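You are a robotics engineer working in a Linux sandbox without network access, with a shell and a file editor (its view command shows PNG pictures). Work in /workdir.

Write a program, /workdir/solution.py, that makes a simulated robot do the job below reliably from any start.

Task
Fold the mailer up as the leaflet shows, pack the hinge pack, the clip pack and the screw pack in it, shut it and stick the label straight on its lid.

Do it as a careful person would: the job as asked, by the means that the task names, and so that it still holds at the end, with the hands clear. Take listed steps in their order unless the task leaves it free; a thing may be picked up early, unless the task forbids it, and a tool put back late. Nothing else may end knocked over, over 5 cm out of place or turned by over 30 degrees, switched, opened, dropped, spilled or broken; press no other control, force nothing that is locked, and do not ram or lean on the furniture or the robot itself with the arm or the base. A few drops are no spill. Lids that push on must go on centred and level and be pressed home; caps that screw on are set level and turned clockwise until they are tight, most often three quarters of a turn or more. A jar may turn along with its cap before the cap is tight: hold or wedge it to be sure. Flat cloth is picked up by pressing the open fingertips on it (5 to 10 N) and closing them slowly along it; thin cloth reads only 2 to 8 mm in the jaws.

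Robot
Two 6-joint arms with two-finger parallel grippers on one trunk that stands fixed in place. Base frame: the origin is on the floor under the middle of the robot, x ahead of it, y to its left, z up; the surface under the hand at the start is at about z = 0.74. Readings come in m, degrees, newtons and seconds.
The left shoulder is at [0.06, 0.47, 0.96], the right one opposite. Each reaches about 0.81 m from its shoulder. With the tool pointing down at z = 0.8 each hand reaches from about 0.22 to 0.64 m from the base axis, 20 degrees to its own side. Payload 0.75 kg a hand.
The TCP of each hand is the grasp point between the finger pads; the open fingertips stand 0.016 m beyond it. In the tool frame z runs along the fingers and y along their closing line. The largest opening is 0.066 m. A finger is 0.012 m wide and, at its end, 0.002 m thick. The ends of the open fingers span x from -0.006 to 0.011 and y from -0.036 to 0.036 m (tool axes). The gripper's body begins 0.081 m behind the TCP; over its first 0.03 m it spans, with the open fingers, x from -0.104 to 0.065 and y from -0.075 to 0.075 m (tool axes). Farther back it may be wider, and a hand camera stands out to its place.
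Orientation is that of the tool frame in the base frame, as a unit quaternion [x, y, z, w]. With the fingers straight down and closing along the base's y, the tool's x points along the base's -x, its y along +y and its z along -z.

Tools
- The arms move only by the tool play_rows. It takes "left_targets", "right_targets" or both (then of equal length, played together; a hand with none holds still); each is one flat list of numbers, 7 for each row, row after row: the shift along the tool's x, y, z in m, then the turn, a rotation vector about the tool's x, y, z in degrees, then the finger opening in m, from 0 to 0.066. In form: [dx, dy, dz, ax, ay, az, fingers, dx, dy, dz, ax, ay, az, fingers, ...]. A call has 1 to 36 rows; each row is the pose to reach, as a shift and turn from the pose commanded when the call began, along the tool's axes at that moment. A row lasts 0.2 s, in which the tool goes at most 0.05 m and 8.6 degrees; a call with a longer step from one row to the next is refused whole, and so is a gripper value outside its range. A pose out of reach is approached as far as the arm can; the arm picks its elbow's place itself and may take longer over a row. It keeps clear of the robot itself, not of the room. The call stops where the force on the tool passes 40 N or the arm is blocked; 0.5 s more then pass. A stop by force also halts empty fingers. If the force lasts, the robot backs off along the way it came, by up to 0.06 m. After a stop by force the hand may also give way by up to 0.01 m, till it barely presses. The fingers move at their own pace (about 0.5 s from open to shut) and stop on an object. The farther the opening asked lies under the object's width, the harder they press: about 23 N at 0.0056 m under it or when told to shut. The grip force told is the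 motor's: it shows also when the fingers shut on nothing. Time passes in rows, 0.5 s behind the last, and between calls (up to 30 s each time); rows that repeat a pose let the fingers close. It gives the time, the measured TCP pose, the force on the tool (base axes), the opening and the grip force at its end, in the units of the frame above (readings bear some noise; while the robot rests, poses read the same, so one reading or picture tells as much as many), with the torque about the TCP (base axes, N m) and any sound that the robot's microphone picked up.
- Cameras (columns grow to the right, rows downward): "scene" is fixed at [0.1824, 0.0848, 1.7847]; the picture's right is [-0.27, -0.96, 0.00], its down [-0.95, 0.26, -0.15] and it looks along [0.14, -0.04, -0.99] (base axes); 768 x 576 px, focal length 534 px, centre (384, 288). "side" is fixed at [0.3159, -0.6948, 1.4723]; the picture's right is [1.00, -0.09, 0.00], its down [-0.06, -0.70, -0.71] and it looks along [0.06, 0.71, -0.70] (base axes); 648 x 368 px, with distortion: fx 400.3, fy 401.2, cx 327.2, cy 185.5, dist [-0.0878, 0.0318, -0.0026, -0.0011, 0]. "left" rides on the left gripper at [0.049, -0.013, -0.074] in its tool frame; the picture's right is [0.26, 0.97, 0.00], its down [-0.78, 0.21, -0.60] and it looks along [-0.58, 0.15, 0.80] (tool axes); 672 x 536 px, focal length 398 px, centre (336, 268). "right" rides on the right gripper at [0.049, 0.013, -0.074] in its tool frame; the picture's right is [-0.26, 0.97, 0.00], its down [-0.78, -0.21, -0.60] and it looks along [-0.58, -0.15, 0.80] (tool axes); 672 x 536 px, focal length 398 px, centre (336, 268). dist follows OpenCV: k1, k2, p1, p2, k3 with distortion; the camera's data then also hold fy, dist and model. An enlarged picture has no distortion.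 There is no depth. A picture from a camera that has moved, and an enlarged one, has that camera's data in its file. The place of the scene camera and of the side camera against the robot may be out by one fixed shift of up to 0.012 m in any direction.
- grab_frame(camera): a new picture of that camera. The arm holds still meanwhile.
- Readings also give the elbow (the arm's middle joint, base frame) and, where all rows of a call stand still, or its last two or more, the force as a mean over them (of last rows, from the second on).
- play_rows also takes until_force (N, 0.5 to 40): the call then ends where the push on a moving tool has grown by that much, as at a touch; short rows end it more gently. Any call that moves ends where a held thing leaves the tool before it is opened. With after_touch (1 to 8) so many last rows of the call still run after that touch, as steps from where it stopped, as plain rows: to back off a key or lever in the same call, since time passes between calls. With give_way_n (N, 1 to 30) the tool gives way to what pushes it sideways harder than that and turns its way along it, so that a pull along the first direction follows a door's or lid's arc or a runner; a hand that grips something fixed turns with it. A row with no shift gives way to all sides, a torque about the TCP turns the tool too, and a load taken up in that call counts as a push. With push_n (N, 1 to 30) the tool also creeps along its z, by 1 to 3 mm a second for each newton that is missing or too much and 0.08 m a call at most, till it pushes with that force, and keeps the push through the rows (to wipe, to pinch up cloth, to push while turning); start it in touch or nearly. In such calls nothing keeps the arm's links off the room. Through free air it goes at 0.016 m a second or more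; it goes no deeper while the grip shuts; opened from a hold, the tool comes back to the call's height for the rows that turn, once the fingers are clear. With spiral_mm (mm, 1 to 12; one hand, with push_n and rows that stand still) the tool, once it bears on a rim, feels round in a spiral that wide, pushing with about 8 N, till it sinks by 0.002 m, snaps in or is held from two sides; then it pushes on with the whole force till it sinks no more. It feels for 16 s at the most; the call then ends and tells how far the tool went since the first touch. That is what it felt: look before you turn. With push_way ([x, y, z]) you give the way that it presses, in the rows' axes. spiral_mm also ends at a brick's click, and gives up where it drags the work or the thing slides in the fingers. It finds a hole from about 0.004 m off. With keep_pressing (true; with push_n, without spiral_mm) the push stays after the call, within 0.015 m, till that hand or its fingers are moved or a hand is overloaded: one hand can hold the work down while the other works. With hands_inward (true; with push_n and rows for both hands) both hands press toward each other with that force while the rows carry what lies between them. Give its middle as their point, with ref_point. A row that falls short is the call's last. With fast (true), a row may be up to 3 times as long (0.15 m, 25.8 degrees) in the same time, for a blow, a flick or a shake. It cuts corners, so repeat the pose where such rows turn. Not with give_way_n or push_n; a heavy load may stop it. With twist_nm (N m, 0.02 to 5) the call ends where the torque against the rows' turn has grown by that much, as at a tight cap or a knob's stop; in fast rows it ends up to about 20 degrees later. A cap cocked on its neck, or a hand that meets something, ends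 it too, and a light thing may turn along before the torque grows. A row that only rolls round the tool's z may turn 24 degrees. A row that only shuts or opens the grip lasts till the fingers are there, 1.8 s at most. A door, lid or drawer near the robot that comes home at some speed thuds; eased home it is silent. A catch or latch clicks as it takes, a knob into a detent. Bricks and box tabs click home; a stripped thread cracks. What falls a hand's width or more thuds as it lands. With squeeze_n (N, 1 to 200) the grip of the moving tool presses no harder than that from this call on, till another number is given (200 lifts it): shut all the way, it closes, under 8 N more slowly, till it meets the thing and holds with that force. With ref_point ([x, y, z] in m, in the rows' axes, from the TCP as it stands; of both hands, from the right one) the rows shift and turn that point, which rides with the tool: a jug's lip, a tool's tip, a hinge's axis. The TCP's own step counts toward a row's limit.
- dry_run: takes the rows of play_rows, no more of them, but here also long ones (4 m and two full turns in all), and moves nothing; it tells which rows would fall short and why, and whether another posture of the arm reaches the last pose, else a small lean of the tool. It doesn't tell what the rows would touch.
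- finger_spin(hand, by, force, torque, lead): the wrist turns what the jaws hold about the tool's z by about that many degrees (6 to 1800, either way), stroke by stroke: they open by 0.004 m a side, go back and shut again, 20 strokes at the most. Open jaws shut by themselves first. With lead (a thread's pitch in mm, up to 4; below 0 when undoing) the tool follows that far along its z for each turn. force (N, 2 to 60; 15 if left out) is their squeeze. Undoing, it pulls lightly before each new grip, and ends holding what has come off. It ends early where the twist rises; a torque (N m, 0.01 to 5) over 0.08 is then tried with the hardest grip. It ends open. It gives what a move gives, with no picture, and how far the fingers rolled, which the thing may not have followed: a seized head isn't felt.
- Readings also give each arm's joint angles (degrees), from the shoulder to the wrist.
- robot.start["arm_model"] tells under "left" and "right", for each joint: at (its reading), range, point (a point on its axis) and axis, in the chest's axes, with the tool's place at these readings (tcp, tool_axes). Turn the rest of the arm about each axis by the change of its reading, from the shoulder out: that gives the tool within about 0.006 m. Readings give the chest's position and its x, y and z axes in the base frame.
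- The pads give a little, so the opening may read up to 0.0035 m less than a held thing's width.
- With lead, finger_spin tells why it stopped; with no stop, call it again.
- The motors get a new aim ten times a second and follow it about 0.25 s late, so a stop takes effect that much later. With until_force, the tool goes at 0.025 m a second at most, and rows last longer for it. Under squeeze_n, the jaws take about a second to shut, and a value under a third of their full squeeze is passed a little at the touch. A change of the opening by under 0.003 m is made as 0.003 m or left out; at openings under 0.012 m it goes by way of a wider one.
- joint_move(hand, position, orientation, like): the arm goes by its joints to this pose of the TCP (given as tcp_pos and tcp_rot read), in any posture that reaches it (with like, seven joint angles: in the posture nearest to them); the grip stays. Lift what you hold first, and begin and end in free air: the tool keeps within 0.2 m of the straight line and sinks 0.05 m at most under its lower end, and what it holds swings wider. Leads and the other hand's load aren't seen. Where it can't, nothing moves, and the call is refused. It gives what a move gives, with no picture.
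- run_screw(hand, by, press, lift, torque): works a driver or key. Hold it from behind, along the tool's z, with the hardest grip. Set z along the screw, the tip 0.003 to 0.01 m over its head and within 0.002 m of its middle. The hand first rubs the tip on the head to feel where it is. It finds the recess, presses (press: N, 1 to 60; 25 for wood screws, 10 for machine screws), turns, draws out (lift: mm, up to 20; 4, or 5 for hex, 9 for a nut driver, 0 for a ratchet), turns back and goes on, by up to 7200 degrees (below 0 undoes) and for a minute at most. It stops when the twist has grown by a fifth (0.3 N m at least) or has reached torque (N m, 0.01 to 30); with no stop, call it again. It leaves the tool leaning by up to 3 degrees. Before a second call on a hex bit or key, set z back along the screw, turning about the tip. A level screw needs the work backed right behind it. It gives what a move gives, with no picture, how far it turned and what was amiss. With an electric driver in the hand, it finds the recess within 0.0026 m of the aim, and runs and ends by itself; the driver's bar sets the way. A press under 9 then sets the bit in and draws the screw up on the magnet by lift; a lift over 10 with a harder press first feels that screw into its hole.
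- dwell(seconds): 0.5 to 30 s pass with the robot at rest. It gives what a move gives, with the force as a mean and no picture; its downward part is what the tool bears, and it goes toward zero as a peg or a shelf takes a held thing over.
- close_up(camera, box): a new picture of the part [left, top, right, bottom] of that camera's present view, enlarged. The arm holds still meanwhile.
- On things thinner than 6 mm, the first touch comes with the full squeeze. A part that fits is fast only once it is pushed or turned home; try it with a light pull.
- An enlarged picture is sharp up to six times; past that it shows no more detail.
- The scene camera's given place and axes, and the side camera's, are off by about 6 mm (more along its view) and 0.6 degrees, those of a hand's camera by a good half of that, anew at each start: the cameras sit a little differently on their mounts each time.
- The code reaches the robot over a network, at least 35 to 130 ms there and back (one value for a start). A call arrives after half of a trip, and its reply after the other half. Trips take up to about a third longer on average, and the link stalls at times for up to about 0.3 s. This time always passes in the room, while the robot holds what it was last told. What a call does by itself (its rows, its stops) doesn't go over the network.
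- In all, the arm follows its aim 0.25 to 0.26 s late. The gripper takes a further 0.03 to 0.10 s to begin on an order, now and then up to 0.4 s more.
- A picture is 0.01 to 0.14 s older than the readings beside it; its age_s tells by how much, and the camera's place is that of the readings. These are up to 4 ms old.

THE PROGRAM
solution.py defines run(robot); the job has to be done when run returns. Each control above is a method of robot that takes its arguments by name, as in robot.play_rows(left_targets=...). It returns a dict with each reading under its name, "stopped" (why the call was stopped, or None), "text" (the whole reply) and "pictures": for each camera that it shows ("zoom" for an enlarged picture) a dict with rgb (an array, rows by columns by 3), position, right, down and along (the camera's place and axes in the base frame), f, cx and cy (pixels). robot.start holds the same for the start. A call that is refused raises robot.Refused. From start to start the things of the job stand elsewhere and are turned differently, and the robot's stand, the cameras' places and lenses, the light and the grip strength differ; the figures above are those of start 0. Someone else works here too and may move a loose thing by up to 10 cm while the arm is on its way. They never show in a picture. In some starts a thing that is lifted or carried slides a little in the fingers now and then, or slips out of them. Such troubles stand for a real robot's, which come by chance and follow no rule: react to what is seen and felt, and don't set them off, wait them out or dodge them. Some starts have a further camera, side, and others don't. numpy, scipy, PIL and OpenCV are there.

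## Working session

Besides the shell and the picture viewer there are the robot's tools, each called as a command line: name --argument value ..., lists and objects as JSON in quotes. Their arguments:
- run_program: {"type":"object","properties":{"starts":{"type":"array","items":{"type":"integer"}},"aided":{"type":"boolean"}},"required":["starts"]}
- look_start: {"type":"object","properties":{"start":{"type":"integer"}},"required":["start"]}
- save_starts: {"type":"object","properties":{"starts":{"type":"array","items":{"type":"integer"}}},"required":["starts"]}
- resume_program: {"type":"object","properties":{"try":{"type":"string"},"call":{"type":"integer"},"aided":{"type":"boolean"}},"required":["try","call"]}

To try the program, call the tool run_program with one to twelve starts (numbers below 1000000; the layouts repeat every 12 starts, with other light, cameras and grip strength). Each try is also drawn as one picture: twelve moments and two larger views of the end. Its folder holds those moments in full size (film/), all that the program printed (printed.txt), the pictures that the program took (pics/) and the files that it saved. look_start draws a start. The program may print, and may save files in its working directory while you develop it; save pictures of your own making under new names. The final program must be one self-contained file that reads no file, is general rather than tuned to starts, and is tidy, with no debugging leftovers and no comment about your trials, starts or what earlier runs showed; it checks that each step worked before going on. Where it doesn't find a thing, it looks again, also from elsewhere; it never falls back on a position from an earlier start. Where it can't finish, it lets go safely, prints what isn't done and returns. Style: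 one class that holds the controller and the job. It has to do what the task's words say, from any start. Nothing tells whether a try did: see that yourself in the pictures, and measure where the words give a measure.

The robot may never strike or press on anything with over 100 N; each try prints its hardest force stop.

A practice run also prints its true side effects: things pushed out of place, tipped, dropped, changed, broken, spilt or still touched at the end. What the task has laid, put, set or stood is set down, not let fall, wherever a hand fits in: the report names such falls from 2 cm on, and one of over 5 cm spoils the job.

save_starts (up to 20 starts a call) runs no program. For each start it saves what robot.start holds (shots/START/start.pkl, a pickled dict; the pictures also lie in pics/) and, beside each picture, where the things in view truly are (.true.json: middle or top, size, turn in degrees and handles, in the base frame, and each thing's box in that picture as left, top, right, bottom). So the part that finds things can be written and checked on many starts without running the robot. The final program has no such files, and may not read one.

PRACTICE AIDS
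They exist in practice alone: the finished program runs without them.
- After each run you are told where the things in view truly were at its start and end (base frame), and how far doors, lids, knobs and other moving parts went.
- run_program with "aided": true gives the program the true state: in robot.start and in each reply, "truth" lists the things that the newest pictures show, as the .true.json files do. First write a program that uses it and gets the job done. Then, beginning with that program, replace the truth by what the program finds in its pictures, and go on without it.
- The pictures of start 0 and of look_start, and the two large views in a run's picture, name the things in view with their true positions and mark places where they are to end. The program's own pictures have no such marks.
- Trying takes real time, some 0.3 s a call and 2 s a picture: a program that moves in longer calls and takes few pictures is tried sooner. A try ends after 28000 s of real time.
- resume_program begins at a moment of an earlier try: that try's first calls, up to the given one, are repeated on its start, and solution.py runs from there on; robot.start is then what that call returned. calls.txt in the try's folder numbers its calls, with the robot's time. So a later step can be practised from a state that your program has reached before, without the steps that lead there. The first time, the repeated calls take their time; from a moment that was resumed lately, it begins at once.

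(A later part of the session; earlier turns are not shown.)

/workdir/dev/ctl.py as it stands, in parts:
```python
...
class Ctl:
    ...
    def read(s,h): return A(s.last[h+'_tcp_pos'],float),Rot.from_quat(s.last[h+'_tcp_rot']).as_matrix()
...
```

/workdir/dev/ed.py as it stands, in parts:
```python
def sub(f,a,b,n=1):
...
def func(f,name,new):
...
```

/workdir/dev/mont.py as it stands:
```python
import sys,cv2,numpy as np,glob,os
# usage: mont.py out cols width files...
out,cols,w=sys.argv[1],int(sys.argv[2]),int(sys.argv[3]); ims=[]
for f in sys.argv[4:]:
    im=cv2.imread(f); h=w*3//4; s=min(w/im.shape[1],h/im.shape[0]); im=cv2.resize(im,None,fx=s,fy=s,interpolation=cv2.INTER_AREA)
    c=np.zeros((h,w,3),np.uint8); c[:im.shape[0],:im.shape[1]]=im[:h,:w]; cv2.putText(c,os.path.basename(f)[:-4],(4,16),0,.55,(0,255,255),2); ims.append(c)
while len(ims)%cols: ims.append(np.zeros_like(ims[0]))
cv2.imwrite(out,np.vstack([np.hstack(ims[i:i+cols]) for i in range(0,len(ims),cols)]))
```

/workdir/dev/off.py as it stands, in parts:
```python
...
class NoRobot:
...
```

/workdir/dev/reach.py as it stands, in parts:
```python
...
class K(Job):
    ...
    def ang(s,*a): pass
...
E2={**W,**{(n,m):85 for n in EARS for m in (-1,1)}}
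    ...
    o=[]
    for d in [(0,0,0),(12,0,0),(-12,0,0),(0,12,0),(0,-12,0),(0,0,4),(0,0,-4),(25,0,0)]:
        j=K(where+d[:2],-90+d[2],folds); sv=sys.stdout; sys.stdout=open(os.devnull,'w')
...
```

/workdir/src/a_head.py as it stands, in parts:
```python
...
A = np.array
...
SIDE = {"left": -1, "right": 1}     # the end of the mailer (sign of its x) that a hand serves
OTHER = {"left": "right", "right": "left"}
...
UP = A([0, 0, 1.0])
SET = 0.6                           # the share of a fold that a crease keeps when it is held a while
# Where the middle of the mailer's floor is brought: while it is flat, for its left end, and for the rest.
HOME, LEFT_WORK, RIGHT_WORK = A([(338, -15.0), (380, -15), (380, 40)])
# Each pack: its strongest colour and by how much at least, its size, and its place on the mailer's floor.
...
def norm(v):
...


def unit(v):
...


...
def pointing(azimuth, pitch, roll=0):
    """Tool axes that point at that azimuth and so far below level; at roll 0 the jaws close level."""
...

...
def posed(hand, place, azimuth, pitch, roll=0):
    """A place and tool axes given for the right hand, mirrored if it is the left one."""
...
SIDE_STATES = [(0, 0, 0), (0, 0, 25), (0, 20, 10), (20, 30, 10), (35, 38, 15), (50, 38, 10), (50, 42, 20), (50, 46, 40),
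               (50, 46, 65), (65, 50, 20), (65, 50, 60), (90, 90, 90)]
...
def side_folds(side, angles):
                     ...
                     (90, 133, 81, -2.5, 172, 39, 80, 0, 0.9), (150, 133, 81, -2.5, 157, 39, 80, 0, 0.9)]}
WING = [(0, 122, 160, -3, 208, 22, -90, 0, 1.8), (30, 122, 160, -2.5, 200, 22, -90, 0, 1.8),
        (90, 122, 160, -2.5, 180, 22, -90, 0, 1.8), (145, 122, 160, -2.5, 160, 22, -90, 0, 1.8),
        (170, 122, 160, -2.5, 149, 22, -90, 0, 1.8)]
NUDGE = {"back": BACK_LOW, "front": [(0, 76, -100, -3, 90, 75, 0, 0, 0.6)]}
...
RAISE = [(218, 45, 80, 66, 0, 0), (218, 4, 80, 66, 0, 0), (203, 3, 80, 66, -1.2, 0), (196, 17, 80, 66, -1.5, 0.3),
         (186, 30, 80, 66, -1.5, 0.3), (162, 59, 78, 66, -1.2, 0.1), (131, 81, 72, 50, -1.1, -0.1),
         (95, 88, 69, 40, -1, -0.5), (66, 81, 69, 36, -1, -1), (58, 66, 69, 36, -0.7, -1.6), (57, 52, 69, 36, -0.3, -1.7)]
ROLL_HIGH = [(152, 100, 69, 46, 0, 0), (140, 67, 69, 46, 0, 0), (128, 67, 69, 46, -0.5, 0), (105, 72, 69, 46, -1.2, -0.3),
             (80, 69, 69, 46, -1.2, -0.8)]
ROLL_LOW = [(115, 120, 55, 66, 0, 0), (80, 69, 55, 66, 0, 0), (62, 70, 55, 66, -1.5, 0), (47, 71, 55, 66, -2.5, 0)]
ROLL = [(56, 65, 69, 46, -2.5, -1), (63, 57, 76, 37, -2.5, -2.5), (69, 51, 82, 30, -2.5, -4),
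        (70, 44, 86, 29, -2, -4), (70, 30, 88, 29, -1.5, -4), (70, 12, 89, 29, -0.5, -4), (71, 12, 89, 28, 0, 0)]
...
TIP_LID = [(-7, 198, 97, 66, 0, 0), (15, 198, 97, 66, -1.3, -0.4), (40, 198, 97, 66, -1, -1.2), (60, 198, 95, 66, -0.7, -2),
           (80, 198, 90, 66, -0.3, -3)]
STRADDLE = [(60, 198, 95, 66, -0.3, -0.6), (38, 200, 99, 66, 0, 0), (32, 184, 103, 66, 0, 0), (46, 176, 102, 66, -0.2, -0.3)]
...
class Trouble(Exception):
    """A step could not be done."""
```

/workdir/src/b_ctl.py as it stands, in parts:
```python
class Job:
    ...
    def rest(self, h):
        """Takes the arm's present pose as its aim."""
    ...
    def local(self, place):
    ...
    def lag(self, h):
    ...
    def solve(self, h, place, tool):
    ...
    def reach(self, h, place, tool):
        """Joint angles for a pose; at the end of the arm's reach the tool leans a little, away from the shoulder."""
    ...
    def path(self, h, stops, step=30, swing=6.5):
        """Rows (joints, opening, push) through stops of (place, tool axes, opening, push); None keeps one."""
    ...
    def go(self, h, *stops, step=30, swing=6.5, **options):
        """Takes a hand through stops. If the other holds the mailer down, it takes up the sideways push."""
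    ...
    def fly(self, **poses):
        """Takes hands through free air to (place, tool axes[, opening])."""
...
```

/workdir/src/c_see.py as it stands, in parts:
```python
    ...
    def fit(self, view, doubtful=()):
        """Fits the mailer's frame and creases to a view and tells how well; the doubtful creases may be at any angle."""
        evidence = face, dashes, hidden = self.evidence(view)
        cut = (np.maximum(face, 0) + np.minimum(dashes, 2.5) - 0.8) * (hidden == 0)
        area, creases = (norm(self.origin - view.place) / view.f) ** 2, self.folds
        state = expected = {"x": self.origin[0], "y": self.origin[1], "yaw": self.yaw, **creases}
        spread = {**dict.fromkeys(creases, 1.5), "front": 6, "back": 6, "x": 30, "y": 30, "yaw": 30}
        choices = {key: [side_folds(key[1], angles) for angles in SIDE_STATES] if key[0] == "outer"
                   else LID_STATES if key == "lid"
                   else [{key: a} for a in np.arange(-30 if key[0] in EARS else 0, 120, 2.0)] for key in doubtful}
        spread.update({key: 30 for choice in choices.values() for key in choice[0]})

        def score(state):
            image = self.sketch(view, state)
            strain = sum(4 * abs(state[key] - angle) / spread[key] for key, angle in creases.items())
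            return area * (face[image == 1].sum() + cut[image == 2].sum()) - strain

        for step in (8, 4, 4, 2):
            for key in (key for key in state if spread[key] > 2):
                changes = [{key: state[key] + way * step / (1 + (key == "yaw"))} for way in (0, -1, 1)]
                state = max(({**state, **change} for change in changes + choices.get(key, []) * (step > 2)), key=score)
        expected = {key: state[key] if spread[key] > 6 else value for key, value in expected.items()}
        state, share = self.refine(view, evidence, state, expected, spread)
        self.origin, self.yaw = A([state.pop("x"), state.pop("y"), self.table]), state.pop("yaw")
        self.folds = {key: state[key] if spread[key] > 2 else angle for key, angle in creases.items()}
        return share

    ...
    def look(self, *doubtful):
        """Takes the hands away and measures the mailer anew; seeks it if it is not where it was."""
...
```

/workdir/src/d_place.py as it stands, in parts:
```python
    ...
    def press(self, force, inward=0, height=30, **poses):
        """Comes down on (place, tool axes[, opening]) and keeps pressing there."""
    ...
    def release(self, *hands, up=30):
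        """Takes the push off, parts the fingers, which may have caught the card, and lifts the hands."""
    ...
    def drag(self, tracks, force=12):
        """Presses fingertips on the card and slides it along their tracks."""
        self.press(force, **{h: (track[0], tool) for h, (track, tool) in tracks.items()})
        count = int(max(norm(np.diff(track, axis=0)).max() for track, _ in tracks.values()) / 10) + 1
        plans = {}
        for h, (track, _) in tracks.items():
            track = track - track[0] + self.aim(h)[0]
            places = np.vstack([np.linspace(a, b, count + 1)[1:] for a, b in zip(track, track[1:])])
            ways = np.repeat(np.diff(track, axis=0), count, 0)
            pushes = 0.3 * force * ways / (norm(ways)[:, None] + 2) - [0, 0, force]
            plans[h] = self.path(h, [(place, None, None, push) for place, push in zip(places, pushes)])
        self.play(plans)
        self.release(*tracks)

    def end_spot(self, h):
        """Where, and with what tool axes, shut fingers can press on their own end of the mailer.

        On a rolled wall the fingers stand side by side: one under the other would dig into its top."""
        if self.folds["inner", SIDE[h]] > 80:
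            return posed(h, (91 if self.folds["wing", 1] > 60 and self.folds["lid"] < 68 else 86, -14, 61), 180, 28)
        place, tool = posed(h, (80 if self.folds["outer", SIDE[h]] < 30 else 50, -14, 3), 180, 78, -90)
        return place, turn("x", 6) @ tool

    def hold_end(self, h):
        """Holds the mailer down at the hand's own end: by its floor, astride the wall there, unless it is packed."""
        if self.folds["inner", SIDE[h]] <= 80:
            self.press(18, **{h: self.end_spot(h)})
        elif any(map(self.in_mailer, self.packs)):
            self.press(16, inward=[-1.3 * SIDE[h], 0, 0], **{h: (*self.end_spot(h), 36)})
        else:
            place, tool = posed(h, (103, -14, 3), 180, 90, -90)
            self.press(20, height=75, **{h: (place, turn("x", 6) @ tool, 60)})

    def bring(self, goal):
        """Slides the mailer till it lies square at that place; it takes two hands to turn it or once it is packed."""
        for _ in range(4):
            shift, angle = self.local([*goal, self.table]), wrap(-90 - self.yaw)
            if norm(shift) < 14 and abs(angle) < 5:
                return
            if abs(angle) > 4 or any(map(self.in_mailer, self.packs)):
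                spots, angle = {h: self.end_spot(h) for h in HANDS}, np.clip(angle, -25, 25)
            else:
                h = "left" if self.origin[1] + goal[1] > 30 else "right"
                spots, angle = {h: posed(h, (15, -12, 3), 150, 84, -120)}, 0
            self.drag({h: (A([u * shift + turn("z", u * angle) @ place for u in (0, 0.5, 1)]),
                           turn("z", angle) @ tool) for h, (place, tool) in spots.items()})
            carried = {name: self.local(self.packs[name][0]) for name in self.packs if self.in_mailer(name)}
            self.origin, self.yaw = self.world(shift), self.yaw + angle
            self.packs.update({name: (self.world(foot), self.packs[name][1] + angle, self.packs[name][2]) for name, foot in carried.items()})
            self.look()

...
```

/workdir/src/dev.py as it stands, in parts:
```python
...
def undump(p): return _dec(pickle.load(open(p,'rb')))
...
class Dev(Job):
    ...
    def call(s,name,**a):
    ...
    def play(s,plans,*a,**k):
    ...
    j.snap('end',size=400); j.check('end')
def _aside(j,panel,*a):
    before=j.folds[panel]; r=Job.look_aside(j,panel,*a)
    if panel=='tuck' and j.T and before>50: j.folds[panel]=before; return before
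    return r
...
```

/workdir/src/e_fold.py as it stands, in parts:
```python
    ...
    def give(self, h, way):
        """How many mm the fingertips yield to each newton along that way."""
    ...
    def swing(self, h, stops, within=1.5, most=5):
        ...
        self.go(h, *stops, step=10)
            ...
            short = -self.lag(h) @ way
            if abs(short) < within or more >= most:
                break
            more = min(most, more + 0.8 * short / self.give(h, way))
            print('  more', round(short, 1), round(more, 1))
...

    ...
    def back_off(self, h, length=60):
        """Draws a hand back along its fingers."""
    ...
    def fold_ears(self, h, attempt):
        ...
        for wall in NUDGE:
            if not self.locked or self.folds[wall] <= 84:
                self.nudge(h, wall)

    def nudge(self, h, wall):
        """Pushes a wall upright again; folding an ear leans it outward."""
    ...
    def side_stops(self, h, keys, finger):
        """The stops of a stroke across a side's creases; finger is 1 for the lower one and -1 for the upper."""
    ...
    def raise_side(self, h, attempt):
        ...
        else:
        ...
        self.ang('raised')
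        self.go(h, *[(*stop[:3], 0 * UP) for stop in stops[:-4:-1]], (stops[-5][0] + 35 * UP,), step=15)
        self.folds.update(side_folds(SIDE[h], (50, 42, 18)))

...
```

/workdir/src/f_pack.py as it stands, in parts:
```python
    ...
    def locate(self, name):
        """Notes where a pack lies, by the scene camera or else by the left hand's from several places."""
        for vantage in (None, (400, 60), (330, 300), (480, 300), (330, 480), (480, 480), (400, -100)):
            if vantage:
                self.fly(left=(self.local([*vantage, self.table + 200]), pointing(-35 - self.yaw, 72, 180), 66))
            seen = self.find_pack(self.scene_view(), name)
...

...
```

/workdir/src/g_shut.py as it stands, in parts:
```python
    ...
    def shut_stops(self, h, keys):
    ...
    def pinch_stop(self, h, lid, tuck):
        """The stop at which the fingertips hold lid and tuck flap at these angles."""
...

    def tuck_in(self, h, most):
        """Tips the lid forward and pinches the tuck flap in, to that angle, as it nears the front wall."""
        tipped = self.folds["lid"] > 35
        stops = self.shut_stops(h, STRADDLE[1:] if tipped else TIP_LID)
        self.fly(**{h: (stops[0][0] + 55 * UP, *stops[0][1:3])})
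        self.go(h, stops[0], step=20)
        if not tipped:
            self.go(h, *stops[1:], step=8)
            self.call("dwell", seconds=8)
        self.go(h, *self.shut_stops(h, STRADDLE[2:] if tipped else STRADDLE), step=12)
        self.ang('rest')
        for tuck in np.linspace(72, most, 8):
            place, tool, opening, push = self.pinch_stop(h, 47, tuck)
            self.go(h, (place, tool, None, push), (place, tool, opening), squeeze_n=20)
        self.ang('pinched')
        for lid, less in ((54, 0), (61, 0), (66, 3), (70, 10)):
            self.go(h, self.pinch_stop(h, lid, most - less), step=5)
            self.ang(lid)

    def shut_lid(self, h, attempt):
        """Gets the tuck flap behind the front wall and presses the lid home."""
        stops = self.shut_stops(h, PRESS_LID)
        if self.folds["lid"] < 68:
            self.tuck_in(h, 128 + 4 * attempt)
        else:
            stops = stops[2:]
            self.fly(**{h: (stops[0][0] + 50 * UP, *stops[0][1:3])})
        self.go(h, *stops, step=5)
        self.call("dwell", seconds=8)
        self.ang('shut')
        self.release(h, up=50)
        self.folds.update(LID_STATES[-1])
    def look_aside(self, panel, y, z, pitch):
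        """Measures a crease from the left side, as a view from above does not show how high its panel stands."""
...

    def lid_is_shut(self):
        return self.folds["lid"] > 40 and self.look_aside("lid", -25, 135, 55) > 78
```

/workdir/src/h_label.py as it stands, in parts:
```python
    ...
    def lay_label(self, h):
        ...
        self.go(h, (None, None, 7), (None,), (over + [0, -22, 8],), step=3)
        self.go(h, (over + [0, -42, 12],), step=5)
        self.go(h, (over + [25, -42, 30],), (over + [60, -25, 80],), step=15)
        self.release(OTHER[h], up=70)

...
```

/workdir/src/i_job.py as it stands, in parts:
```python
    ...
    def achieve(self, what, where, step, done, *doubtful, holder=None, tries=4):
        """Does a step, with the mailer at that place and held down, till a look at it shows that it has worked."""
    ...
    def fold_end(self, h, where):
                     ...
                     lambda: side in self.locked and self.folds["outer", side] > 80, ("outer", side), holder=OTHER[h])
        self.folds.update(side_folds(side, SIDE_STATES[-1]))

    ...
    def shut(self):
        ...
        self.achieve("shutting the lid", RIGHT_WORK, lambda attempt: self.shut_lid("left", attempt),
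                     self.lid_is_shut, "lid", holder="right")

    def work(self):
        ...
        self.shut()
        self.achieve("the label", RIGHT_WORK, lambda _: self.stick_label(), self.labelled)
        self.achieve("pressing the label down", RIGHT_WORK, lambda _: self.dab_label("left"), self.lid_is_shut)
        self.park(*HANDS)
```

```bash
cd /workdir && cat dev/off.py; python3 dev/reach.py; tail -12 runs/094_start5/log.txt | cut -c1-200; ls runs/094_start5/pics | tail -8; cat src/c_cal.py
```

```text
# offline helper: exec the sources
import glob,sys,os,builtins
src=''.join(open(f).read() for f in sorted(glob.glob('/workdir/src/[a-y]_*.py')))+open('/workdir/src/dev.py').read()
exec(compile(src,'solution','exec'),globals())
print=builtins.print
class NoRobot:
    def __init__(s,n): s.start=pickle.load(open(f'/workdir/shots/{n%12}/start.pkl','rb'))
lift    41/40/ 8  33/42/ 4  47/38/10  46/41/10  35/40/ 5  50/41/12  27/36/ 1  25/44/ 0
front   42/32/ 9  39/33/ 7  45/32/ 9  49/31/11  33/33/ 5  36/35/ 6  47/29/11  34/33/ 6
back    56/36/ 5  50/37/ 3  61/34/ 7  58/36/ 6  54/35/ 4  66/38/ 9  42/34/ 0  42/38/ 0
earsL   57/25/ 8  51/24/ 5  62/25/10  59/26/ 9  55/23/ 6  66/24/12  43/26/ 2  43/24/ 2
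sideL   57/29/ 8  51/30/ 5  62/28/10  59/28/ 9  55/29/ 6  66/26/12  43/31/ 2  43/31/ 2
earsR   51/22/ 5  45/22/ 2  57/22/ 7  48/21/ 3  54/23/ 6  36/24/ 0  61/21/10  36/22/ 0
sideR   51/30/ 5  45/31/ 2  57/29/ 7  48/30/ 3  54/29/ 6  36/33/ 0  61/27/10  36/32/ 0
tuck   100/41/22  97/42/23 103/41/20 102/43/23  99/40/20 105/39/15  96/45/27  94/42/25
wingL   63/43/15  61/42/15  65/44/13  58/44/14  68/42/15  64/43/15  59/43/11  58/41/14
wingR   64/34/14  58/34/13  68/35/12  62/33/13  65/36/15  50/35/10  74/35/ 4  52/33/10
shut    48/32/28  43/32/26  53/32/30  53/31/30  43/33/26  51/35/29  46/29/27  37/31/23
~ 100 t=137.4 l p=[-23.5 206.5  34.7] e=[0.3 3.2 1.7] F=[0. 0. 0.] op=10 | r p=[ -8.2 -37.   34.9] e=[-3.1 -0.2  1.9] F=[0. 0. 0.] op=10
~ 105 t=144.7 l p=[-80.4 -30.3  13.2] e=[-0.4 -0.3  2.2] F=[0. 0. 0.] op=0 | r p=[ 79.6 145.4   5.5] e=[-0.4 -4.6 -5.5] F=[0. 0. 0.] op=0
~ 106 t=145.6 l p=[-80.7 -29.9   9.7] e=[-0.7  0.1 -1.3] F=[0. 0. 0.] op=0 | r p=[ 79.  152.7  10. ] e=[-1.   2.7 -1. ] F=[0. 0. 0.] op=0
~ 107 t=146.5 l p=[-81.2 -28.4  10. ] e=[-1.2  1.6 -1. ] F=[0. 0. 0.] op=0 | r p=[ 81.5 149.3  11.6] e=[ 1.5 -0.7  0.6] F=[0. 0. 0.] op=0
~ 108 t=147.3 l p=[-79.9 -29.9  10.3] e=[ 0.1  0.1 -0.7] F=[0. 0. 0.] op=0 | r p=[ 80.6 149.6  10.3] e=[ 0.6 -0.4 -0.7] F=[0. 0. 0.] op=0
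~ 109 t=148.1 r p=[ 80.6 150.4  12. ] e=[0.6 0.4 1. ] F=[0. 0. 0.] op=0
~ 110 t=149.6 l p=[-80.  -30.    3.2] e=[ 0.  -0.   0.2] F=[  0.   0. -12.] op=0 | r p=[ 79.9 151.9   3.2] e=[-0.1  1.9  0.2] F=[  0.   0. -12.] op=0
~ 111 t=151.0 l p=[-115.7  -17.4    2.8] e=[-0.9 -1.3 -0.2] F=[ -2.7   1.3 -12. ] op=0 | r p=[ 83.3 113.8   3.2] e=[-0.8 -5.9  0.2] F=[  0.2  -2.9 -12. ] op=0
~ 112 t=153.4 l p=[-114.4  -16.2   29.8] e=[ 0.4 -0.1 -3.2] F=[0. 0. 0.] op=10 | r p=[ 80.6 118.7  38.9] e=[-3.6 -0.9  5.9] F=[0. 0. 0.] op=10
NOT DONE finding the blank the left hand cannot reach [330. 300. 940.]
  #1 end box [-0.  5.  2.] 0 tilt 0  
== checkpoint end call 174 t=226.2
195_left.json
195_left.png
197_scene.json
197_scene.png
198_left.json
198_left.png
199_zoom.json
199_zoom.png
    # ------------------------------------------------------------------ cameras and calibration
    def scene_view(self, middle=None, width=None):
        """A picture of the scene camera; with a middle (base frame), enlarged to that width there."""
        if middle is None:
            view = View(self.call("grab_frame", camera="scene")["pictures"]["scene"])
        else:
            size = A(self.scene.rgb.shape[1::-1])
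            half = size / 2 * min(1, width * self.scene.f / norm(middle - self.scene.place) / size[0])
            at = np.clip(self.scene.pixel(middle), half, size - half)
            box = [int(v) for v in (*(at - half), *(at + half))]
            view = View(self.call("close_up", camera="scene", box=box)["pictures"]["zoom"])
        view.told = view.place, view.axes
        view.place, view.axes = view.place + self.scene_fix[:3], rotation(self.scene_fix[3:]) @ view.axes
        return view

    def hand_view(self, h):
        view = View(self.call("grab_frame", camera=h)["pictures"][h])
        place, tool = self.reading(h)
        view.hand, view.joints = h, self.joints(h)
        view.seat = (view.place - place) @ tool, tool.T @ view.axes
        return self.seat(view)

    def seat(self, view, own=False):
        """Puts a hand camera where it truly is, in the base frame or in that of its own fingertips."""
        place, tool = (np.zeros(3), np.eye(3)) if own else self.true_pose(view.hand, view.joints)
        mount = self.mount[view.hand]
        view.place, view.axes = place + tool @ (view.seat[0] + mount[:3]), tool @ rotation(mount[3:]) @ view.seat[1]
        return view

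    def plan_view(self, view, height, pitch=3.0):
        """The picture as a map of a level plane; gives it with the base coordinates of its pixels."""
        grid = np.stack([*np.meshgrid(np.arange(100, 800, pitch), np.arange(-600, 650, pitch), indexing="ij")], -1)
        at = view.pixel(np.dstack([grid, np.full(grid.shape[:2], height)])).astype(np.float32) - 0.5
        return cv2.remap(view.soft, at[..., 0], at[..., 1], cv2.INTER_LINEAR), grid

    @staticmethod
    def cardness(rgb):
        """From 0 to 1: how much a colour looks like brown card."""
        r, g, b = np.moveaxis(rgb, -1, 0)
        warmth, hue = (r - b) / (r + b + 10), (g - b) / (np.maximum(r - b, 0) + 3)
        return np.clip((warmth - 0.07) / 0.08, 0, 1) * (warmth < 0.62) * (hue > 0.25) * (hue < 1.0)

    def seek_blank(self):
        """Finds the flat blank anywhere on the table; gives its frame as (x, y, yaw)."""
        colours, grid = self.plan_view(self.scene_view(), self.table + 3, 4.0)
        card = cv2.copyMakeBorder(self.cardness(colours).astype(np.float32) - 0.5, *[72] * 4, cv2.BORDER_CONSTANT, value=-0.5)
        best = (-1,)
        for yaw in range(0, 360, 3):
            shape = np.zeros((145, 145), np.uint8)
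            corners = (OUTLINE @ turn("z", yaw)[:2, :2].T / 4 + 72)[:, ::-1]
            cv2.fillPoly(shape, [np.round(corners * 16).astype(np.int32)], 1, shift=4)
            pattern = 2.0 * shape - cv2.dilate(shape, np.ones((9, 9), np.uint8))
            _, score, _, (j, i) = cv2.minMaxLoc(cv2.matchTemplate(card, pattern.astype(np.float32), cv2.TM_CCORR))
            best = max(best, (2 * score / abs(pattern).sum(), *grid[i, j], yaw))
        if best[0] < 0.55:
            raise Trouble("the blank is not to be seen")
        return A(best[1:])

    def blank_marks(self, view, frame, table, reach, hidden=None):
        """Edge points of the flat blank as a picture shows them: which, at what pixel, normal and weight."""
        axes = turn("z", frame[2])
        points, outward = EDGE @ axes.T + [frame[0], frame[1], table], EDGE_OUT @ axes.T
        brown = view.soft[..., 0] - view.soft[..., 2]
        at, normal, fall = view.edges(brown, points, np.cross([0, 0, 1], outward), outward, reach, hidden)
        good = (fall > 0.25 * np.percentile(brown, 85)) & ((points - view.place) @ view.axes[:, 2] > 20)
        good &= ~EDGE_SLOT | (reach <= 8)
        facing = ((view.place - points) * outward).sum(1) / norm(view.place - points) > 0.15
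        return good, at[good], normal[good], np.where(facing, 0.3, 1.0)[good]

    @staticmethod
    def blank_misfit(view, frame, table, marks):
        good, at, normal, weight = marks
        points = EDGE[good] @ turn("z", frame[2]).T + [frame[0], frame[1], table]
        return weight * ((view.pixel(points) - at) * normal).sum(1)

    def find_blank(self):
        """Sets the mailer's frame from the scene camera's view of the flat blank; gives that view."""
        frame = self.seek_blank()
        view = self.scene_view(A([*frame[:2], self.table]) + turn("z", frame[2]) @ [0, 50, 0], 660)
        for reach in (16, 8, 4, 3):
            marks = self.blank_marks(view, frame, self.table, reach)
            frame = least_squares(lambda x: self.blank_misfit(view, x, self.table, marks), frame,
                                  loss="cauchy", f_scale=reach / 6).x
        self.origin, self.yaw = A([*frame[:2], self.table]), wrap(frame[2])
        return view

    @staticmethod
    def finger_points(opening, back):
        """Corners of both fingers so far behind their ends: [finger, inner or outer, -x or +x side]."""
        half, thick, slope_in, slope_out, slope_low, slope_high = FINGER
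        back = A(back, float)[:, None, None, None]
        x = A([-half, half]) + back * A([-slope_low, slope_high])
        y = A([-1, 1])[:, None, None] * (opening / 2 + A([[0], [thick]]) + back * A([[slope_in], [slope_out]]))
        return np.stack(np.broadcast_arrays(x, y, -back), -1)

    def finger_edges(self, opening):
        """Points, directions and outward ways of the fingers' outline as their own camera sees it."""
        c = self.finger_points(opening, np.r_[0, np.linspace(3, 28, 12)])
        points, along, outward = [], [], []
        for k in (0, 1):
            for line, out in ((c[1:, k, 1, 1], c[1:, k, 1, 1] - c[1:, k, 0, 0]),
                              (c[1:, k, 0, 0], c[1:, k, 0, 0] - c[1:, k, 1, 1]),
                              (np.linspace(*c[0, k, 0], 12)[2:-2], A([[0, 1 - 2 * k, 1.0]] * 8))):
                points += [line]
                along += [np.gradient(line, axis=0)]
                outward += [0.1 * out]
        return map(np.vstack, (points, along, outward))

    def finger_mask(self, view, margin):
        """The part of a hand camera's picture that its open fingers hide."""
        mask = np.zeros(view.rgb.shape[:2], np.uint8)
        self.seat(view, own=True)
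        corners = self.finger_points(66, [0, 55])
        for k in (0, 1):
            hull = cv2.convexHull(view.pixel(corners[:, k].reshape(-1, 3)).clip(-9999, 9999).astype(np.int32))
            cv2.fillConvexPoly(mask, hull, 1)
        self.seat(view)
        return cv2.dilate(mask, np.ones((2 * margin + 1,) * 2, np.uint8))

    def finger_marks(self, views, reach):
        view = self.seat(views[0], own=True)
        dark = -np.mean([v.soft[..., 0] for v in views], 0)
        at, normal, fall = view.edges(dark, *self.finger_edges(66), reach)
        return at, normal * (fall > 8)[:, None]

    def finger_misfit(self, view, marks):
        points = next(self.finger_edges(66))
        return ((self.seat(view, own=True).pixel(points) - marks[0]) * marks[1]).sum(1)

    def survey(self):
        """Pictures of the blank by both hand cameras."""
        views = []
        for h in HANDS:
            for pose in SURVEY:
                place, tool = posed(h, pose[3:], *pose[:3])
                self.fly(**{h: (self.local([*HOME, TABLE] + turn("z", -90) @ place), turn("z", -90 - self.yaw) @ tool, 66)})
                self.call("dwell", seconds=0.5)
                views.append(self.hand_view(h))
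            self.park(h)
        return views

    def fit_mount(self, views):
        """Fits a hand camera's place to the outline of its fingers; gives their edge marks."""
        h = views[0].hand

        def misfit(mount):
            self.mount[h] = mount
            return np.r_[self.finger_misfit(views[0], marks), mount / ARM_SPREAD[15:]]

        for reach in (30, 15, 6, 3):
            marks = self.finger_marks(views, reach)
            self.mount[h] = least_squares(misfit, self.mount[h], loss="cauchy", f_scale=max(1, reach / 6)).x
        return self.finger_marks(views, 3)

    def calibrate(self, views):
        """Fits the errors of the arms, the camera mounts and the blank's frame to the hand cameras' pictures."""
        own = {h: [v for v in views if v.hand == h] for h in HANDS}
        fingers = {h: self.fit_mount(own[h]) for h in HANDS}
        hidden = {h: self.finger_mask(own[h][0], 7) for h in HANDS}
        spread = np.r_[12, 12, 1, 1.5, ARM_SPREAD, ARM_SPREAD]
        prior = np.r_[self.origin[:2], self.yaw, TABLE, np.zeros(42)]
        x = np.concatenate([prior[:4]] + [part[h] for h in HANDS for part in (self.zero, self.shift, self.wrist, self.mount)])

        def adopt(x):
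            for h, errors in zip(HANDS, x[4:].reshape(2, -1)):
                self.zero[h], self.shift[h], self.wrist[h], self.mount[h] = np.split(errors, [6, 9, 15])

        def misfits(x):
            adopt(x)
            return ([3 * self.finger_misfit(own[h][0], fingers[h]) for h in HANDS]
                    + [self.blank_misfit(self.seat(v), x[:3], x[3], m) for v, m in zip(views, marks)])

        for reach in (60, 40, 24, 14, 8, 5, 4):
            adopt(x)
            marks = [self.blank_marks(self.seat(v), x[:3], x[3], reach, hidden[v.hand]) for v in views]
            scale, leeway = max(reach / 5, 1), spread * (1 if reach < 20 else np.r_[[1] * 4, [*[1] * 6, *[0.2] * 9, *[1] * 6] * 2])
            for _ in range(4):
                error = np.concatenate(misfits(x))
                slope = A([(np.concatenate(misfits(x + 0.01 * e)) - error) / 0.01 for e in np.eye(len(x))]).T
                weight = 1 / (1 + (error / scale) ** 2) / (4 * scale) ** 2
                x = x - np.linalg.solve(slope.T * weight @ slope + np.diag(leeway ** -2.0),
                                        slope.T @ (weight * error) + (x - prior) / leeway ** 2)
        self.fit_error = [abs(e) for e in misfits(x)[2:]]
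        self.table, self.origin, self.yaw = x[3], x[[0, 1, 3]], wrap(x[2])
        return all(sum((e < 2).sum() for e, v in zip(self.fit_error, views) if v.hand == h) > 400 for h in HANDS)

    def fix_scene(self, view):
        """Shifts and turns the scene camera so that it sees the blank where the hands do."""
        frame, (place, axes), x = [*self.origin[:2], self.yaw], view.told, self.scene_fix

        def misfit(x):
            view.place, view.axes = place + x[:3], rotation(x[3:]) @ axes
            return np.r_[self.blank_misfit(view, frame, self.table, marks), 4 * x / [8, 8, 9, 0.5, 0.5, 0.5]]

        for reach in (45, 20, 8, 4, 3):
            marks = self.blank_marks(view, frame, self.table, reach)
            x = least_squares(misfit, x, loss="soft_l1", f_scale=max(1, reach / 6)).x
            misfit(x)
        self.scene_fix = x
```

```bash
cd /workdir && ls runs/094_start5/pics | tail -24 | grep png; python3 dev/mont.py tmp/a.png 3 640 $(ls runs/094_start5/pics/*.png | tail -7 | head -6)
```

```text
179_right.png
182_right.png
186_right.png
189_right.png
191_scene.png
192_zoom.png
193_scene.png
194_scene.png
195_left.png
197_scene.png
198_left.png
199_zoom.png
```

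View /workdir/tmp/a.png

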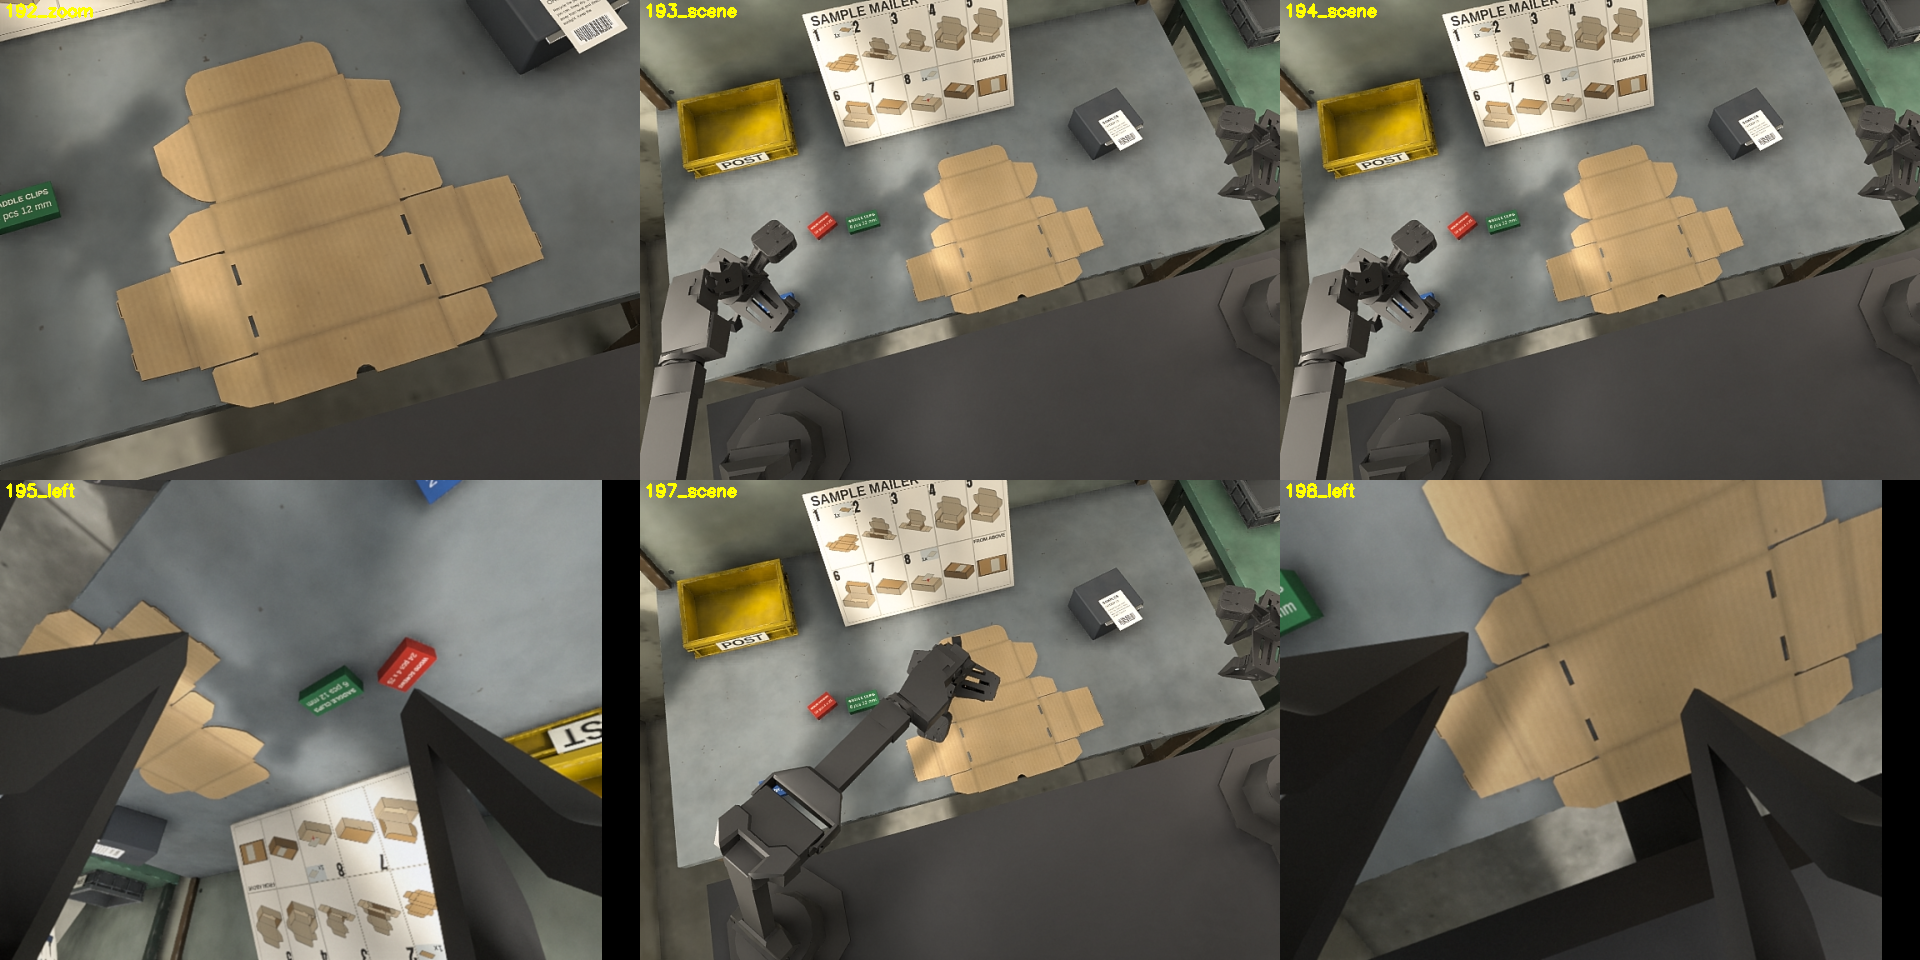

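```bash
cd /workdir && cat > dev/t1.py <<'E'
exec(open('/workdir/dev/reach.py').read().split("if __name__")[0])
print=builtins.print
j=K(LEFT_WORK,-90,E2)
for x,y in ((380,560),(330,300),(420,330),(400,60),(480,480),(480,300),(400,-100),(330,480)):
    az=np.degrees(np.arctan2(y-470,x-60))
    print((x,y),[None if q is None else q.round() for q in [j.solve('left',j.local([x,y,940]),pointing(az-j.yaw,p,r)) for p,r in((72,180),(60,180))]])
c=undump('runs/094_start8/ck_the_left_inner_wall1.pkl'); j.zero,j.shift,j.wrist,j.origin,j.yaw=[c[k] for k in('zero','shift','wrist','origin','yaw')]
print(j.zero,j.origin,j.yaw)
st=j.side_stops('left',ROLL_LOW+ROLL,-1)
for s in st: print(s[0].round(),j.reach('left',*s[:2]).round())
print(NoRobot(0).start['arm_model']['left'])
E
python3 dev/t1.py 2>&1 | cut -c1-1500; grep -h 'out of reach' runs/*/log.txt | sed -E 's/.*\(row [0-9]+: //; s/; short.*//' | sort | uniq -c
```

```text
(380, 560) [None, None]
(330, 300) [None, None]
(420, 330) [None, None]
(400, 60) [None, None]
(480, 480) [None, None]
(480, 300) [None, None]
(400, -100) [None, None]
(330, 480) [None, None]
{'left': array([ 0.2 ,  0.27, -0.01,  1.72, -3.48, -3.39]), 'right': array([ 0.29,  0.48, -0.24, -3.3 , -0.34,  3.47])} [382.96 -21.67 739.42] -89.30852306687726
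[-142.  -15.  101.] [ 38.  18. 117.  53.  33. 176.]
[-107.  -15.   50.] [ 42.  28. 112.  63.  28. 168.]
[-89. -15.  51.] [ 44.  30. 109.  60.  27. 173.]
[-74. -15.  52.] [ 46.  31. 106.  57.  27. 177.]
[-77. -16.  57.] [  50.   31.   98.   16.   36. -140.]
[-81. -17.  53.] [  52.   33.   93.    5.   43. -130.]
[-84. -17.  49.] [  53.   35.   89.   -1.   50. -124.]
[-84. -17.  43.] [  54.   38.   85.   -4.   54. -120.]
[-84. -17.  29.] [  55.   40.   84.   -6.   55. -119.]
[-84. -17.  12.] [  55.   43.   83.   -6.   54. -118.]
[-85. -17.  12.] [  55.   43.   83.   -6.   54. -118.]
{'at': [29.15, 4.97, 0.0, 94.6, 0.02, 81.58, 29.0], 'range': [[-175.0, 175.0], [-104.0, 70.0], [0.0, 0.0], [2.0, 178.0], [-175.0, 175.0], [-105.0, 126.0], [-175.0, 175.0]], 'point': [[0.06, 0.47, -0.048], [0.06, 0.47, 0.0], [0.06, 0.47, 0.0], [0.1345, 0.4285, 0.2937], [0.3068, 0.3324, 0.2605], [0.3929, 0.2844, 0.2439], [0.391, 0.2854, 0.1391]], 'axis': [[0.0, 0.0, -1.0], [0.487, 0.8734, 0.0], [0.0, 0.0, 0.0], [0.487, 0.8734, 0.0], [-0.8612, 0.4803, 0.1662], [0.487, 0.8734, -0.0004], [0.0177, -0.0094, 0.9998]], 'slides': [False, False, False, False, False, False, False], 'tcp': [0.3894, 0.2862, 0.0441], 'tool_axes': [[-0.9999, 0.0016, 0.0169], [0.0017, 1.0, 0.0094], [-0.0169, 0.0094, -0.9998]]}
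      3 joint 6 at its end (1 is at the shoulder)
      1 the arm can't take that pose from this posture
      3 the arm would meet the other arm
     13 the arm would meet the robot's body
```

```bash
cd /workdir && cat dev/ed.py && cp -r src tmp/src_094 && cat > dev/p1.py <<'E'
exec(open('/workdir/dev/ed.py').read())
sub('a_head.py','''HOME, LEFT_WORK, RIGHT_WORK = A([(338, -15.0), (380, -15), (380, 40)])''','''HOME, LEFT_WORK, RIGHT_WORK, LABEL_WORK = A([(338, -15.0), (380, -15), (380, 40), (394, 40)])''')
sub('a_head.py','''while it is flat, for its left end, and for the rest.''','''while it is flat, for its left end, for the rest, for the label.''')
sub('a_head.py','''WING = [(0, 122, 160, -3, 208, 22, -90, 0, 1.8), (30, 122, 160, -2.5, 200, 22, -90, 0, 1.8),
        (90, 122, 160, -2.5, 180, 22, -90, 0, 1.8), (145, 122, 160, -2.5, 160, 22, -90, 0, 1.8),
        (170, 122, 160, -2.5, 149, 22, -90, 0, 1.8)]''','''WING = [(0, 121, 148, -3, 208, 22, -90, 0, 2.1), (30, 121, 148, -2.5, 200, 22, -90, 0, 2.1),
        (90, 121, 148, -2.5, 180, 22, -90, 0, 1.8), (145, 121, 149, -2.5, 160, 22, -90, 0, 1.5),
        (170, 121, 150, -2.5, 149, 22, -90, 0, 1.4)]''')
sub('a_head.py','''(162, 59, 78, 66, -1.2, 0.1), (131, 81, 72, 50, -1.1, -0.1),
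         (95, 88, 69, 40, -1, -0.5), (66, 81, 69, 36, -1, -1), (58, 66, 69, 36, -0.7, -1.6), (57, 52, 69, 36, -0.3, -1.7)]''','''(162, 56, 78, 66, -1.2, 0.1), (131, 70, 72, 56, -1.2, 0),
         (102, 72, 69, 50, -1.8, 0), (85, 71, 69, 48, -2.6, -0.5), (66, 68, 69, 40, -1.3, -1.3), (59, 60, 69, 36, -0.6, -1.6),
         (57, 52, 69, 36, -0.3, -1.7)]''')
sub('a_head.py','''ROLL_LOW = [(115, 120, 55, 66, 0, 0), (80, 69, 55, 66, 0, 0), (62, 70, 55, 66, -1.5, 0), (47, 71, 55, 66, -2.5, 0)]''',
'''ROLL_LOW = [(100, 120, 69, 66, 0, 0), (78, 64, 69, 66, 0, 0), (60, 65, 69, 66, -1.5, 0), (44, 68, 69, 66, -2.5, 0)]''')
sub('a_head.py','''(80, 198, 90, 66, -0.3, -3)]''','''(78, 198, 90, 66, -0.3, -2.5)]''')
sub('c_see.py','''        spread = {**dict.fromkeys(creases, 1.5), "front": 6, "back": 6, "x": 30, "y": 30, "yaw": 30}
''','''        spread = {**dict.fromkeys(creases, 1.5), "front": 6, "back": 6, "x": 30, "y": 30, "yaw": 30}
''')
sub('c_see.py','''for key in doubtful}
        spread.update({key: 30 for choice in choices.values() for key in choice[0]})
''','''for key in doubtful}
        spread.update({key: 30 for choice in choices.values() for key in choice[0]})
        if self.locked:             # a rolled side holds the walls upright
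            spread.update(front=1.5, back=3)
            choices.update(front=[], back=[])
''')
sub('i_job.py','''self.folds.update(side_folds(side, SIDE_STATES[-1]))''','''self.folds.update(side_folds(side, SIDE_STATES[-1]), front=90.0, back=89.0)''')
sub('e_fold.py','''            if not self.locked or self.folds[wall] <= 84:
                self.nudge(h, wall)''','''            if not self.locked or self.folds[wall] <= 84:
                self.nudge(h, wall)''')
sub('e_fold.py','''            if abs(short) < within or more >= most:
                break
            more = min(most, more + 0.8 * short / self.give(h, way))''','''            if abs(short) < within or not -1.5 < more < most:
                break
            more = np.clip(more + 0.8 * short / self.give(h, way), -1.5, most)''')
sub('e_fold.py','''(stops[-5][0] + 35 * UP,), step=15)''','''(stops[-4][0] + 52 * UP,), step=15)''')
sub('d_place.py','''        self.play(plans)
        self.release(*tracks)''','''        self.play(plans)
        for _ in range(3):
            lags = {h: self.lag(h) * [1, 1, 0] for h in tracks if norm(self.lag(h)[:2]) > 3}
            more = {h: min(force / 7, 0.8 * norm(lag) / self.give(h, unit(lag))) * unit(lag) for h, lag in lags.items()}
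            if more:
                self.play({h: self.path(h, [(None, None, None, self.push[h] - more[h]), (None,)]) for h in more})
        self.release(*tracks)''')
sub('d_place.py','''return posed(h, (91 if self.folds["wing", 1] > 60 and self.folds["lid"] < 68 else 86, -14, 61), 180, 28)''','''return posed(h, (86, -28, 61), 180, 28)''')
sub('d_place.py','''(*self.end_spot(h), 36)})''','''(*self.end_spot(h), 30)})''')
sub('d_place.py','''            if norm(shift) < 14 and abs(angle) < 5:
                return
            if abs(angle) > 4 or any(map(self.in_mailer, self.packs)):''','''            packed = any(map(self.in_mailer, self.packs))
            if norm(shift) < 14 and abs(angle) < 5 + 2 * packed:
                return
            if abs(angle) > 4 or packed:''')
sub('f_pack.py','''        for vantage in (None, (400, 60), (330, 300), (480, 300), (330, 480), (480, 480), (400, -100)):
            if vantage:
                self.fly(left=(self.local([*vantage, self.table + 200]), pointing(-35 - self.yaw, 72, 180), 66))''','''        for vantage in (None, (400, 570), (430, 150), (300, 300), (430, 400), (280, 500), (330, 0)):
            if vantage:
                self.fly(left=(self.local([*vantage, self.table + 220]), pointing(-self.yaw, 85), 66))''')
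func('g_shut.py','tuck_in','''    def tuck_in(self, h, most):
        """Tips the lid forward and pinches the tuck flap in, to that angle, as it nears the front wall.

        Till then the other hand holds the mailer by the outer half of its side wall's top, clear of the wing."""
        holder, tipped = OTHER[h], self.folds["lid"] > 35
        self.press(16, inward=[-1.3 * SIDE[holder], 0, 0], **{holder: (*posed(holder, (95, -30, 61), 180, 24), 28)})
        self.ang('held')
        stops = self.shut_stops(h, STRADDLE[1:2] if tipped else TIP_LID)
        self.fly(**{h: (stops[0][0] + 55 * UP, *stops[0][1:3])})
        self.go(h, stops[0], step=20)
        for stop in stops[1:]:
            self.go(h, stop, step=8)
            if self.lag(h)[2] > 14:
                raise Trouble("the lid does not go down")
        if not tipped:
            self.call("dwell", seconds=8)
            self.ang('tipped')
        self.go(h, *self.shut_stops(h, STRADDLE[2:] if tipped else STRADDLE), step=12)
        self.ang('rest')
        for tuck in np.linspace(72, most, 8):
            place, tool, opening, push = self.pinch_stop(h, 47, tuck)
            self.go(h, (place, tool, None, push), (place, tool, opening), squeeze_n=20)
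        self.ang('pinched')
        self.go(h, self.pinch_stop(h, 54, most), self.pinch_stop(h, 61, most), step=5)
        self.ang('61')
        self.release(holder, up=8)
        self.back_off(holder)
        self.ang('free')
        self.go(h, self.pinch_stop(h, 66, most - 3), self.pinch_stop(h, 70, most - 10), step=5)
        self.ang('70')
''')
func('g_shut.py','lid_is_shut','''    def lid_is_shut(self):
        self.look_aside("lid", -25, 135, 55)
        self.look()
        return self.folds["lid"] > 85
''')
sub('i_job.py','''self.lid_is_shut, "lid", holder="right")''','''self.lid_is_shut, "lid")''')
sub('i_job.py','''self.achieve("the label", RIGHT_WORK''','''self.achieve("the label", LABEL_WORK''')
sub('i_job.py','''self.achieve("pressing the label down", RIGHT_WORK''','''self.achieve("pressing the label down", LABEL_WORK''')
sub('h_label.py','''        self.go(h, (over + [0, -42, 12],), step=5)
        self.go(h, (over + [25, -42, 30],), (over + [60, -25, 80],), step=15)''','''        self.go(h, (over + [0, -34, 12],), step=5)
        self.go(h, (over + [25, -34, 30],), (over + [60, -22, 80],), step=15)''')
s=open('/workdir/src/dev.py').read(); s=s[:s.index('def _aside')]; open('/workdir/src/dev.py','w').write(s)
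E
python3 dev/p1.py && sed -i "s/^STEPS={/STEPS={'low':(LEFT_WORK,{**E2,**side_folds(-1,(50,33,74))},held('right',lambda j:j.close_side('left',0))),'lowR':(RIGHT_WORK,{**L,**side_folds(1,(50,33,74))},held('left',lambda j:j.close_side('right',0))),'dab':(LABEL_WORK,T,lambda j:j.dab_label('left')),/" dev/reach.py && sed -i 's/(0,0,4),(0,0,-4),(25,0,0)/(0,0,5),(0,0,-5),(10,10,7),(10,-10,-7)/' dev/reach.py && python3 dev/reach.py low lowR dab sideL sideR tuck wingL wingR shut; cat > dev/t1.py <<'E'
exec(open('/workdir/dev/reach.py').read().split("if __name__")[0])
print=builtins.print
j=K(LEFT_WORK,-90,E2)
for v in ((400, 570), (430, 150), (300, 300), (430, 400), (280, 500), (330, 0)): print(v,j.reach('left',j.local([*v,960]),pointing(-j.yaw,85)).round())
for s in j.side_stops('left',RAISE,1)+j.side_stops('left',ROLL_LOW+ROLL[:2],-1): print(s[0].round(),j.reach('left',*s[:2]).round())
E
python3 dev/t1.py; grep -A12 'shutting the lid 2' runs/094_start6/log.txt | head -0; grep -E 'fit.*lid=' runs/094_start6/log.txt | tail -4
```

```text
def sub(f,a,b,n=1):
    p='/workdir/src/'+f+'.py'; s=open(p).read()
    assert s.count(a)>=1 and (n==0 or s.count(a)==n),(f,a[:60],s.count(a))
    open(p,'w').write(s.replace(a,b))
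def func(f,name,new):
    import re
    p='/workdir/src/'+f+'.py'; s=open(p).read()
    m=re.search(r'^    def '+name+r'\(.*?(?=^    def |^    @|^    # ---|\Z)',s,re.S|re.M); assert m,name
    last=m.end()==len(s)
    open(p,'w').write(s[:m.start()]+(new.strip('\n')+('\n' if last else '\n\n') if new.strip() else '')+s[m.end():])
(400, 570) [-17.  -2. 109.   2.  68. -18.]
(430, 150) [42. 24. 72. -3. 80. 43.]
(300, 300) [ 37. -12. 120.  -3.  68.  38.]
(430, 400) [ 11.   2. 104.  -1.  69.  12.]
(280, 500) [ -8. -27. 133.   1.  70.  -9.]
(330, 0) [62. 39. 48. -4. 91. 62.]
[-186.  -17.   51.] [  43.   23.  112.    7.   35. -143.]
[-186.  -17.   10.] [  43.   29.  112.    8.   29. -144.]
[-171.  -17.    9.] [  44.   30.  110.    7.   30. -142.]
[-164.  -17.   23.] [  45.   29.  108.    7.   32. -141.]
[-154.  -17.   36.] [  46.   28.  107.    6.   35. -139.]
[-130.  -18.   66.] [  48.   26.  103.    7.   39. -138.]
[-107.  -18.   89.] [  48.   24.  102.   14.   38. -143.]
[-76. -18.  95.] [  49.   26.   98.   16.   38. -143.]
[-49. -18.  87.] [  52.   30.   92.   15.   39. -139.]
[-41. -18.  72.] [  52.   33.   91.   15.   38. -139.]
[-40. -18.  58.] [  52.   35.   91.   15.   36. -140.]
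[-142.  -15.  101.] [ 37.  18. 117.  54.  31. 171.]
[-107.  -15.   50.] [ 41.  28. 113.  64.  25. 164.]
[-89. -15.  51.] [ 43.  29. 110.  61.  25. 169.]
[-74. -15.  52.] [ 45.  30. 107.  58.  25. 173.]
[-77. -16.  57.] [  49.   31.   99.   19.   33. -146.]
[-81. -17.  53.] [  51.   32.   94.    8.   39. -135.]
     fit 0.899 [372.9  35.8] -84.3 front=91(89) back=90(90) lid=46(46)
     fit 0.895 [380.9  35.4] -82.8 front=89 back=92 lid=64
     fit 0.91 [380.3  34.8] -83.1 front=91(89) back=91(91) lid=87(92)
     fit 0.984 [374.4  41.5] -89.7 front=91(89) back=91(91) lid=86(92)Traceback (most recent call last):
  File "/workdir/dev/p1.py", line 2, in <module>
    sub('a_head.py','''HOME, LEFT_WORK, RIGHT_WORK = A([(338, -15.0), (380, -15), (380, 40)])''','''HOME, LEFT_WORK, RIGHT_WORK, LABEL_WORK = A([(338, -15.0), (380, -15), (380, 40), (394, 40)])''')
    ~~~^^^^^^^^^^^^^^^^^^^^^^^^^^^^^^^^^^^^^^^^^^^^^^^^^^^^^^^^^^^^^^^^^^^^^^^^^^^^^^^^^^^^^^^^^^^^^^^^^^^^^^^^^^^^^^^^^^^^^^^^^^^^^^^^^^^^^^^^^^^^^^^^^^^^^^^^^^^^^^^^^^^^^^^^^^^^^^^^^^^^^^^^^^^^^^
  File "<string>", line 2, in sub
FileNotFoundError: [Errno 2] No such file or directory: '/workdir/src/a_head.py.py'
```

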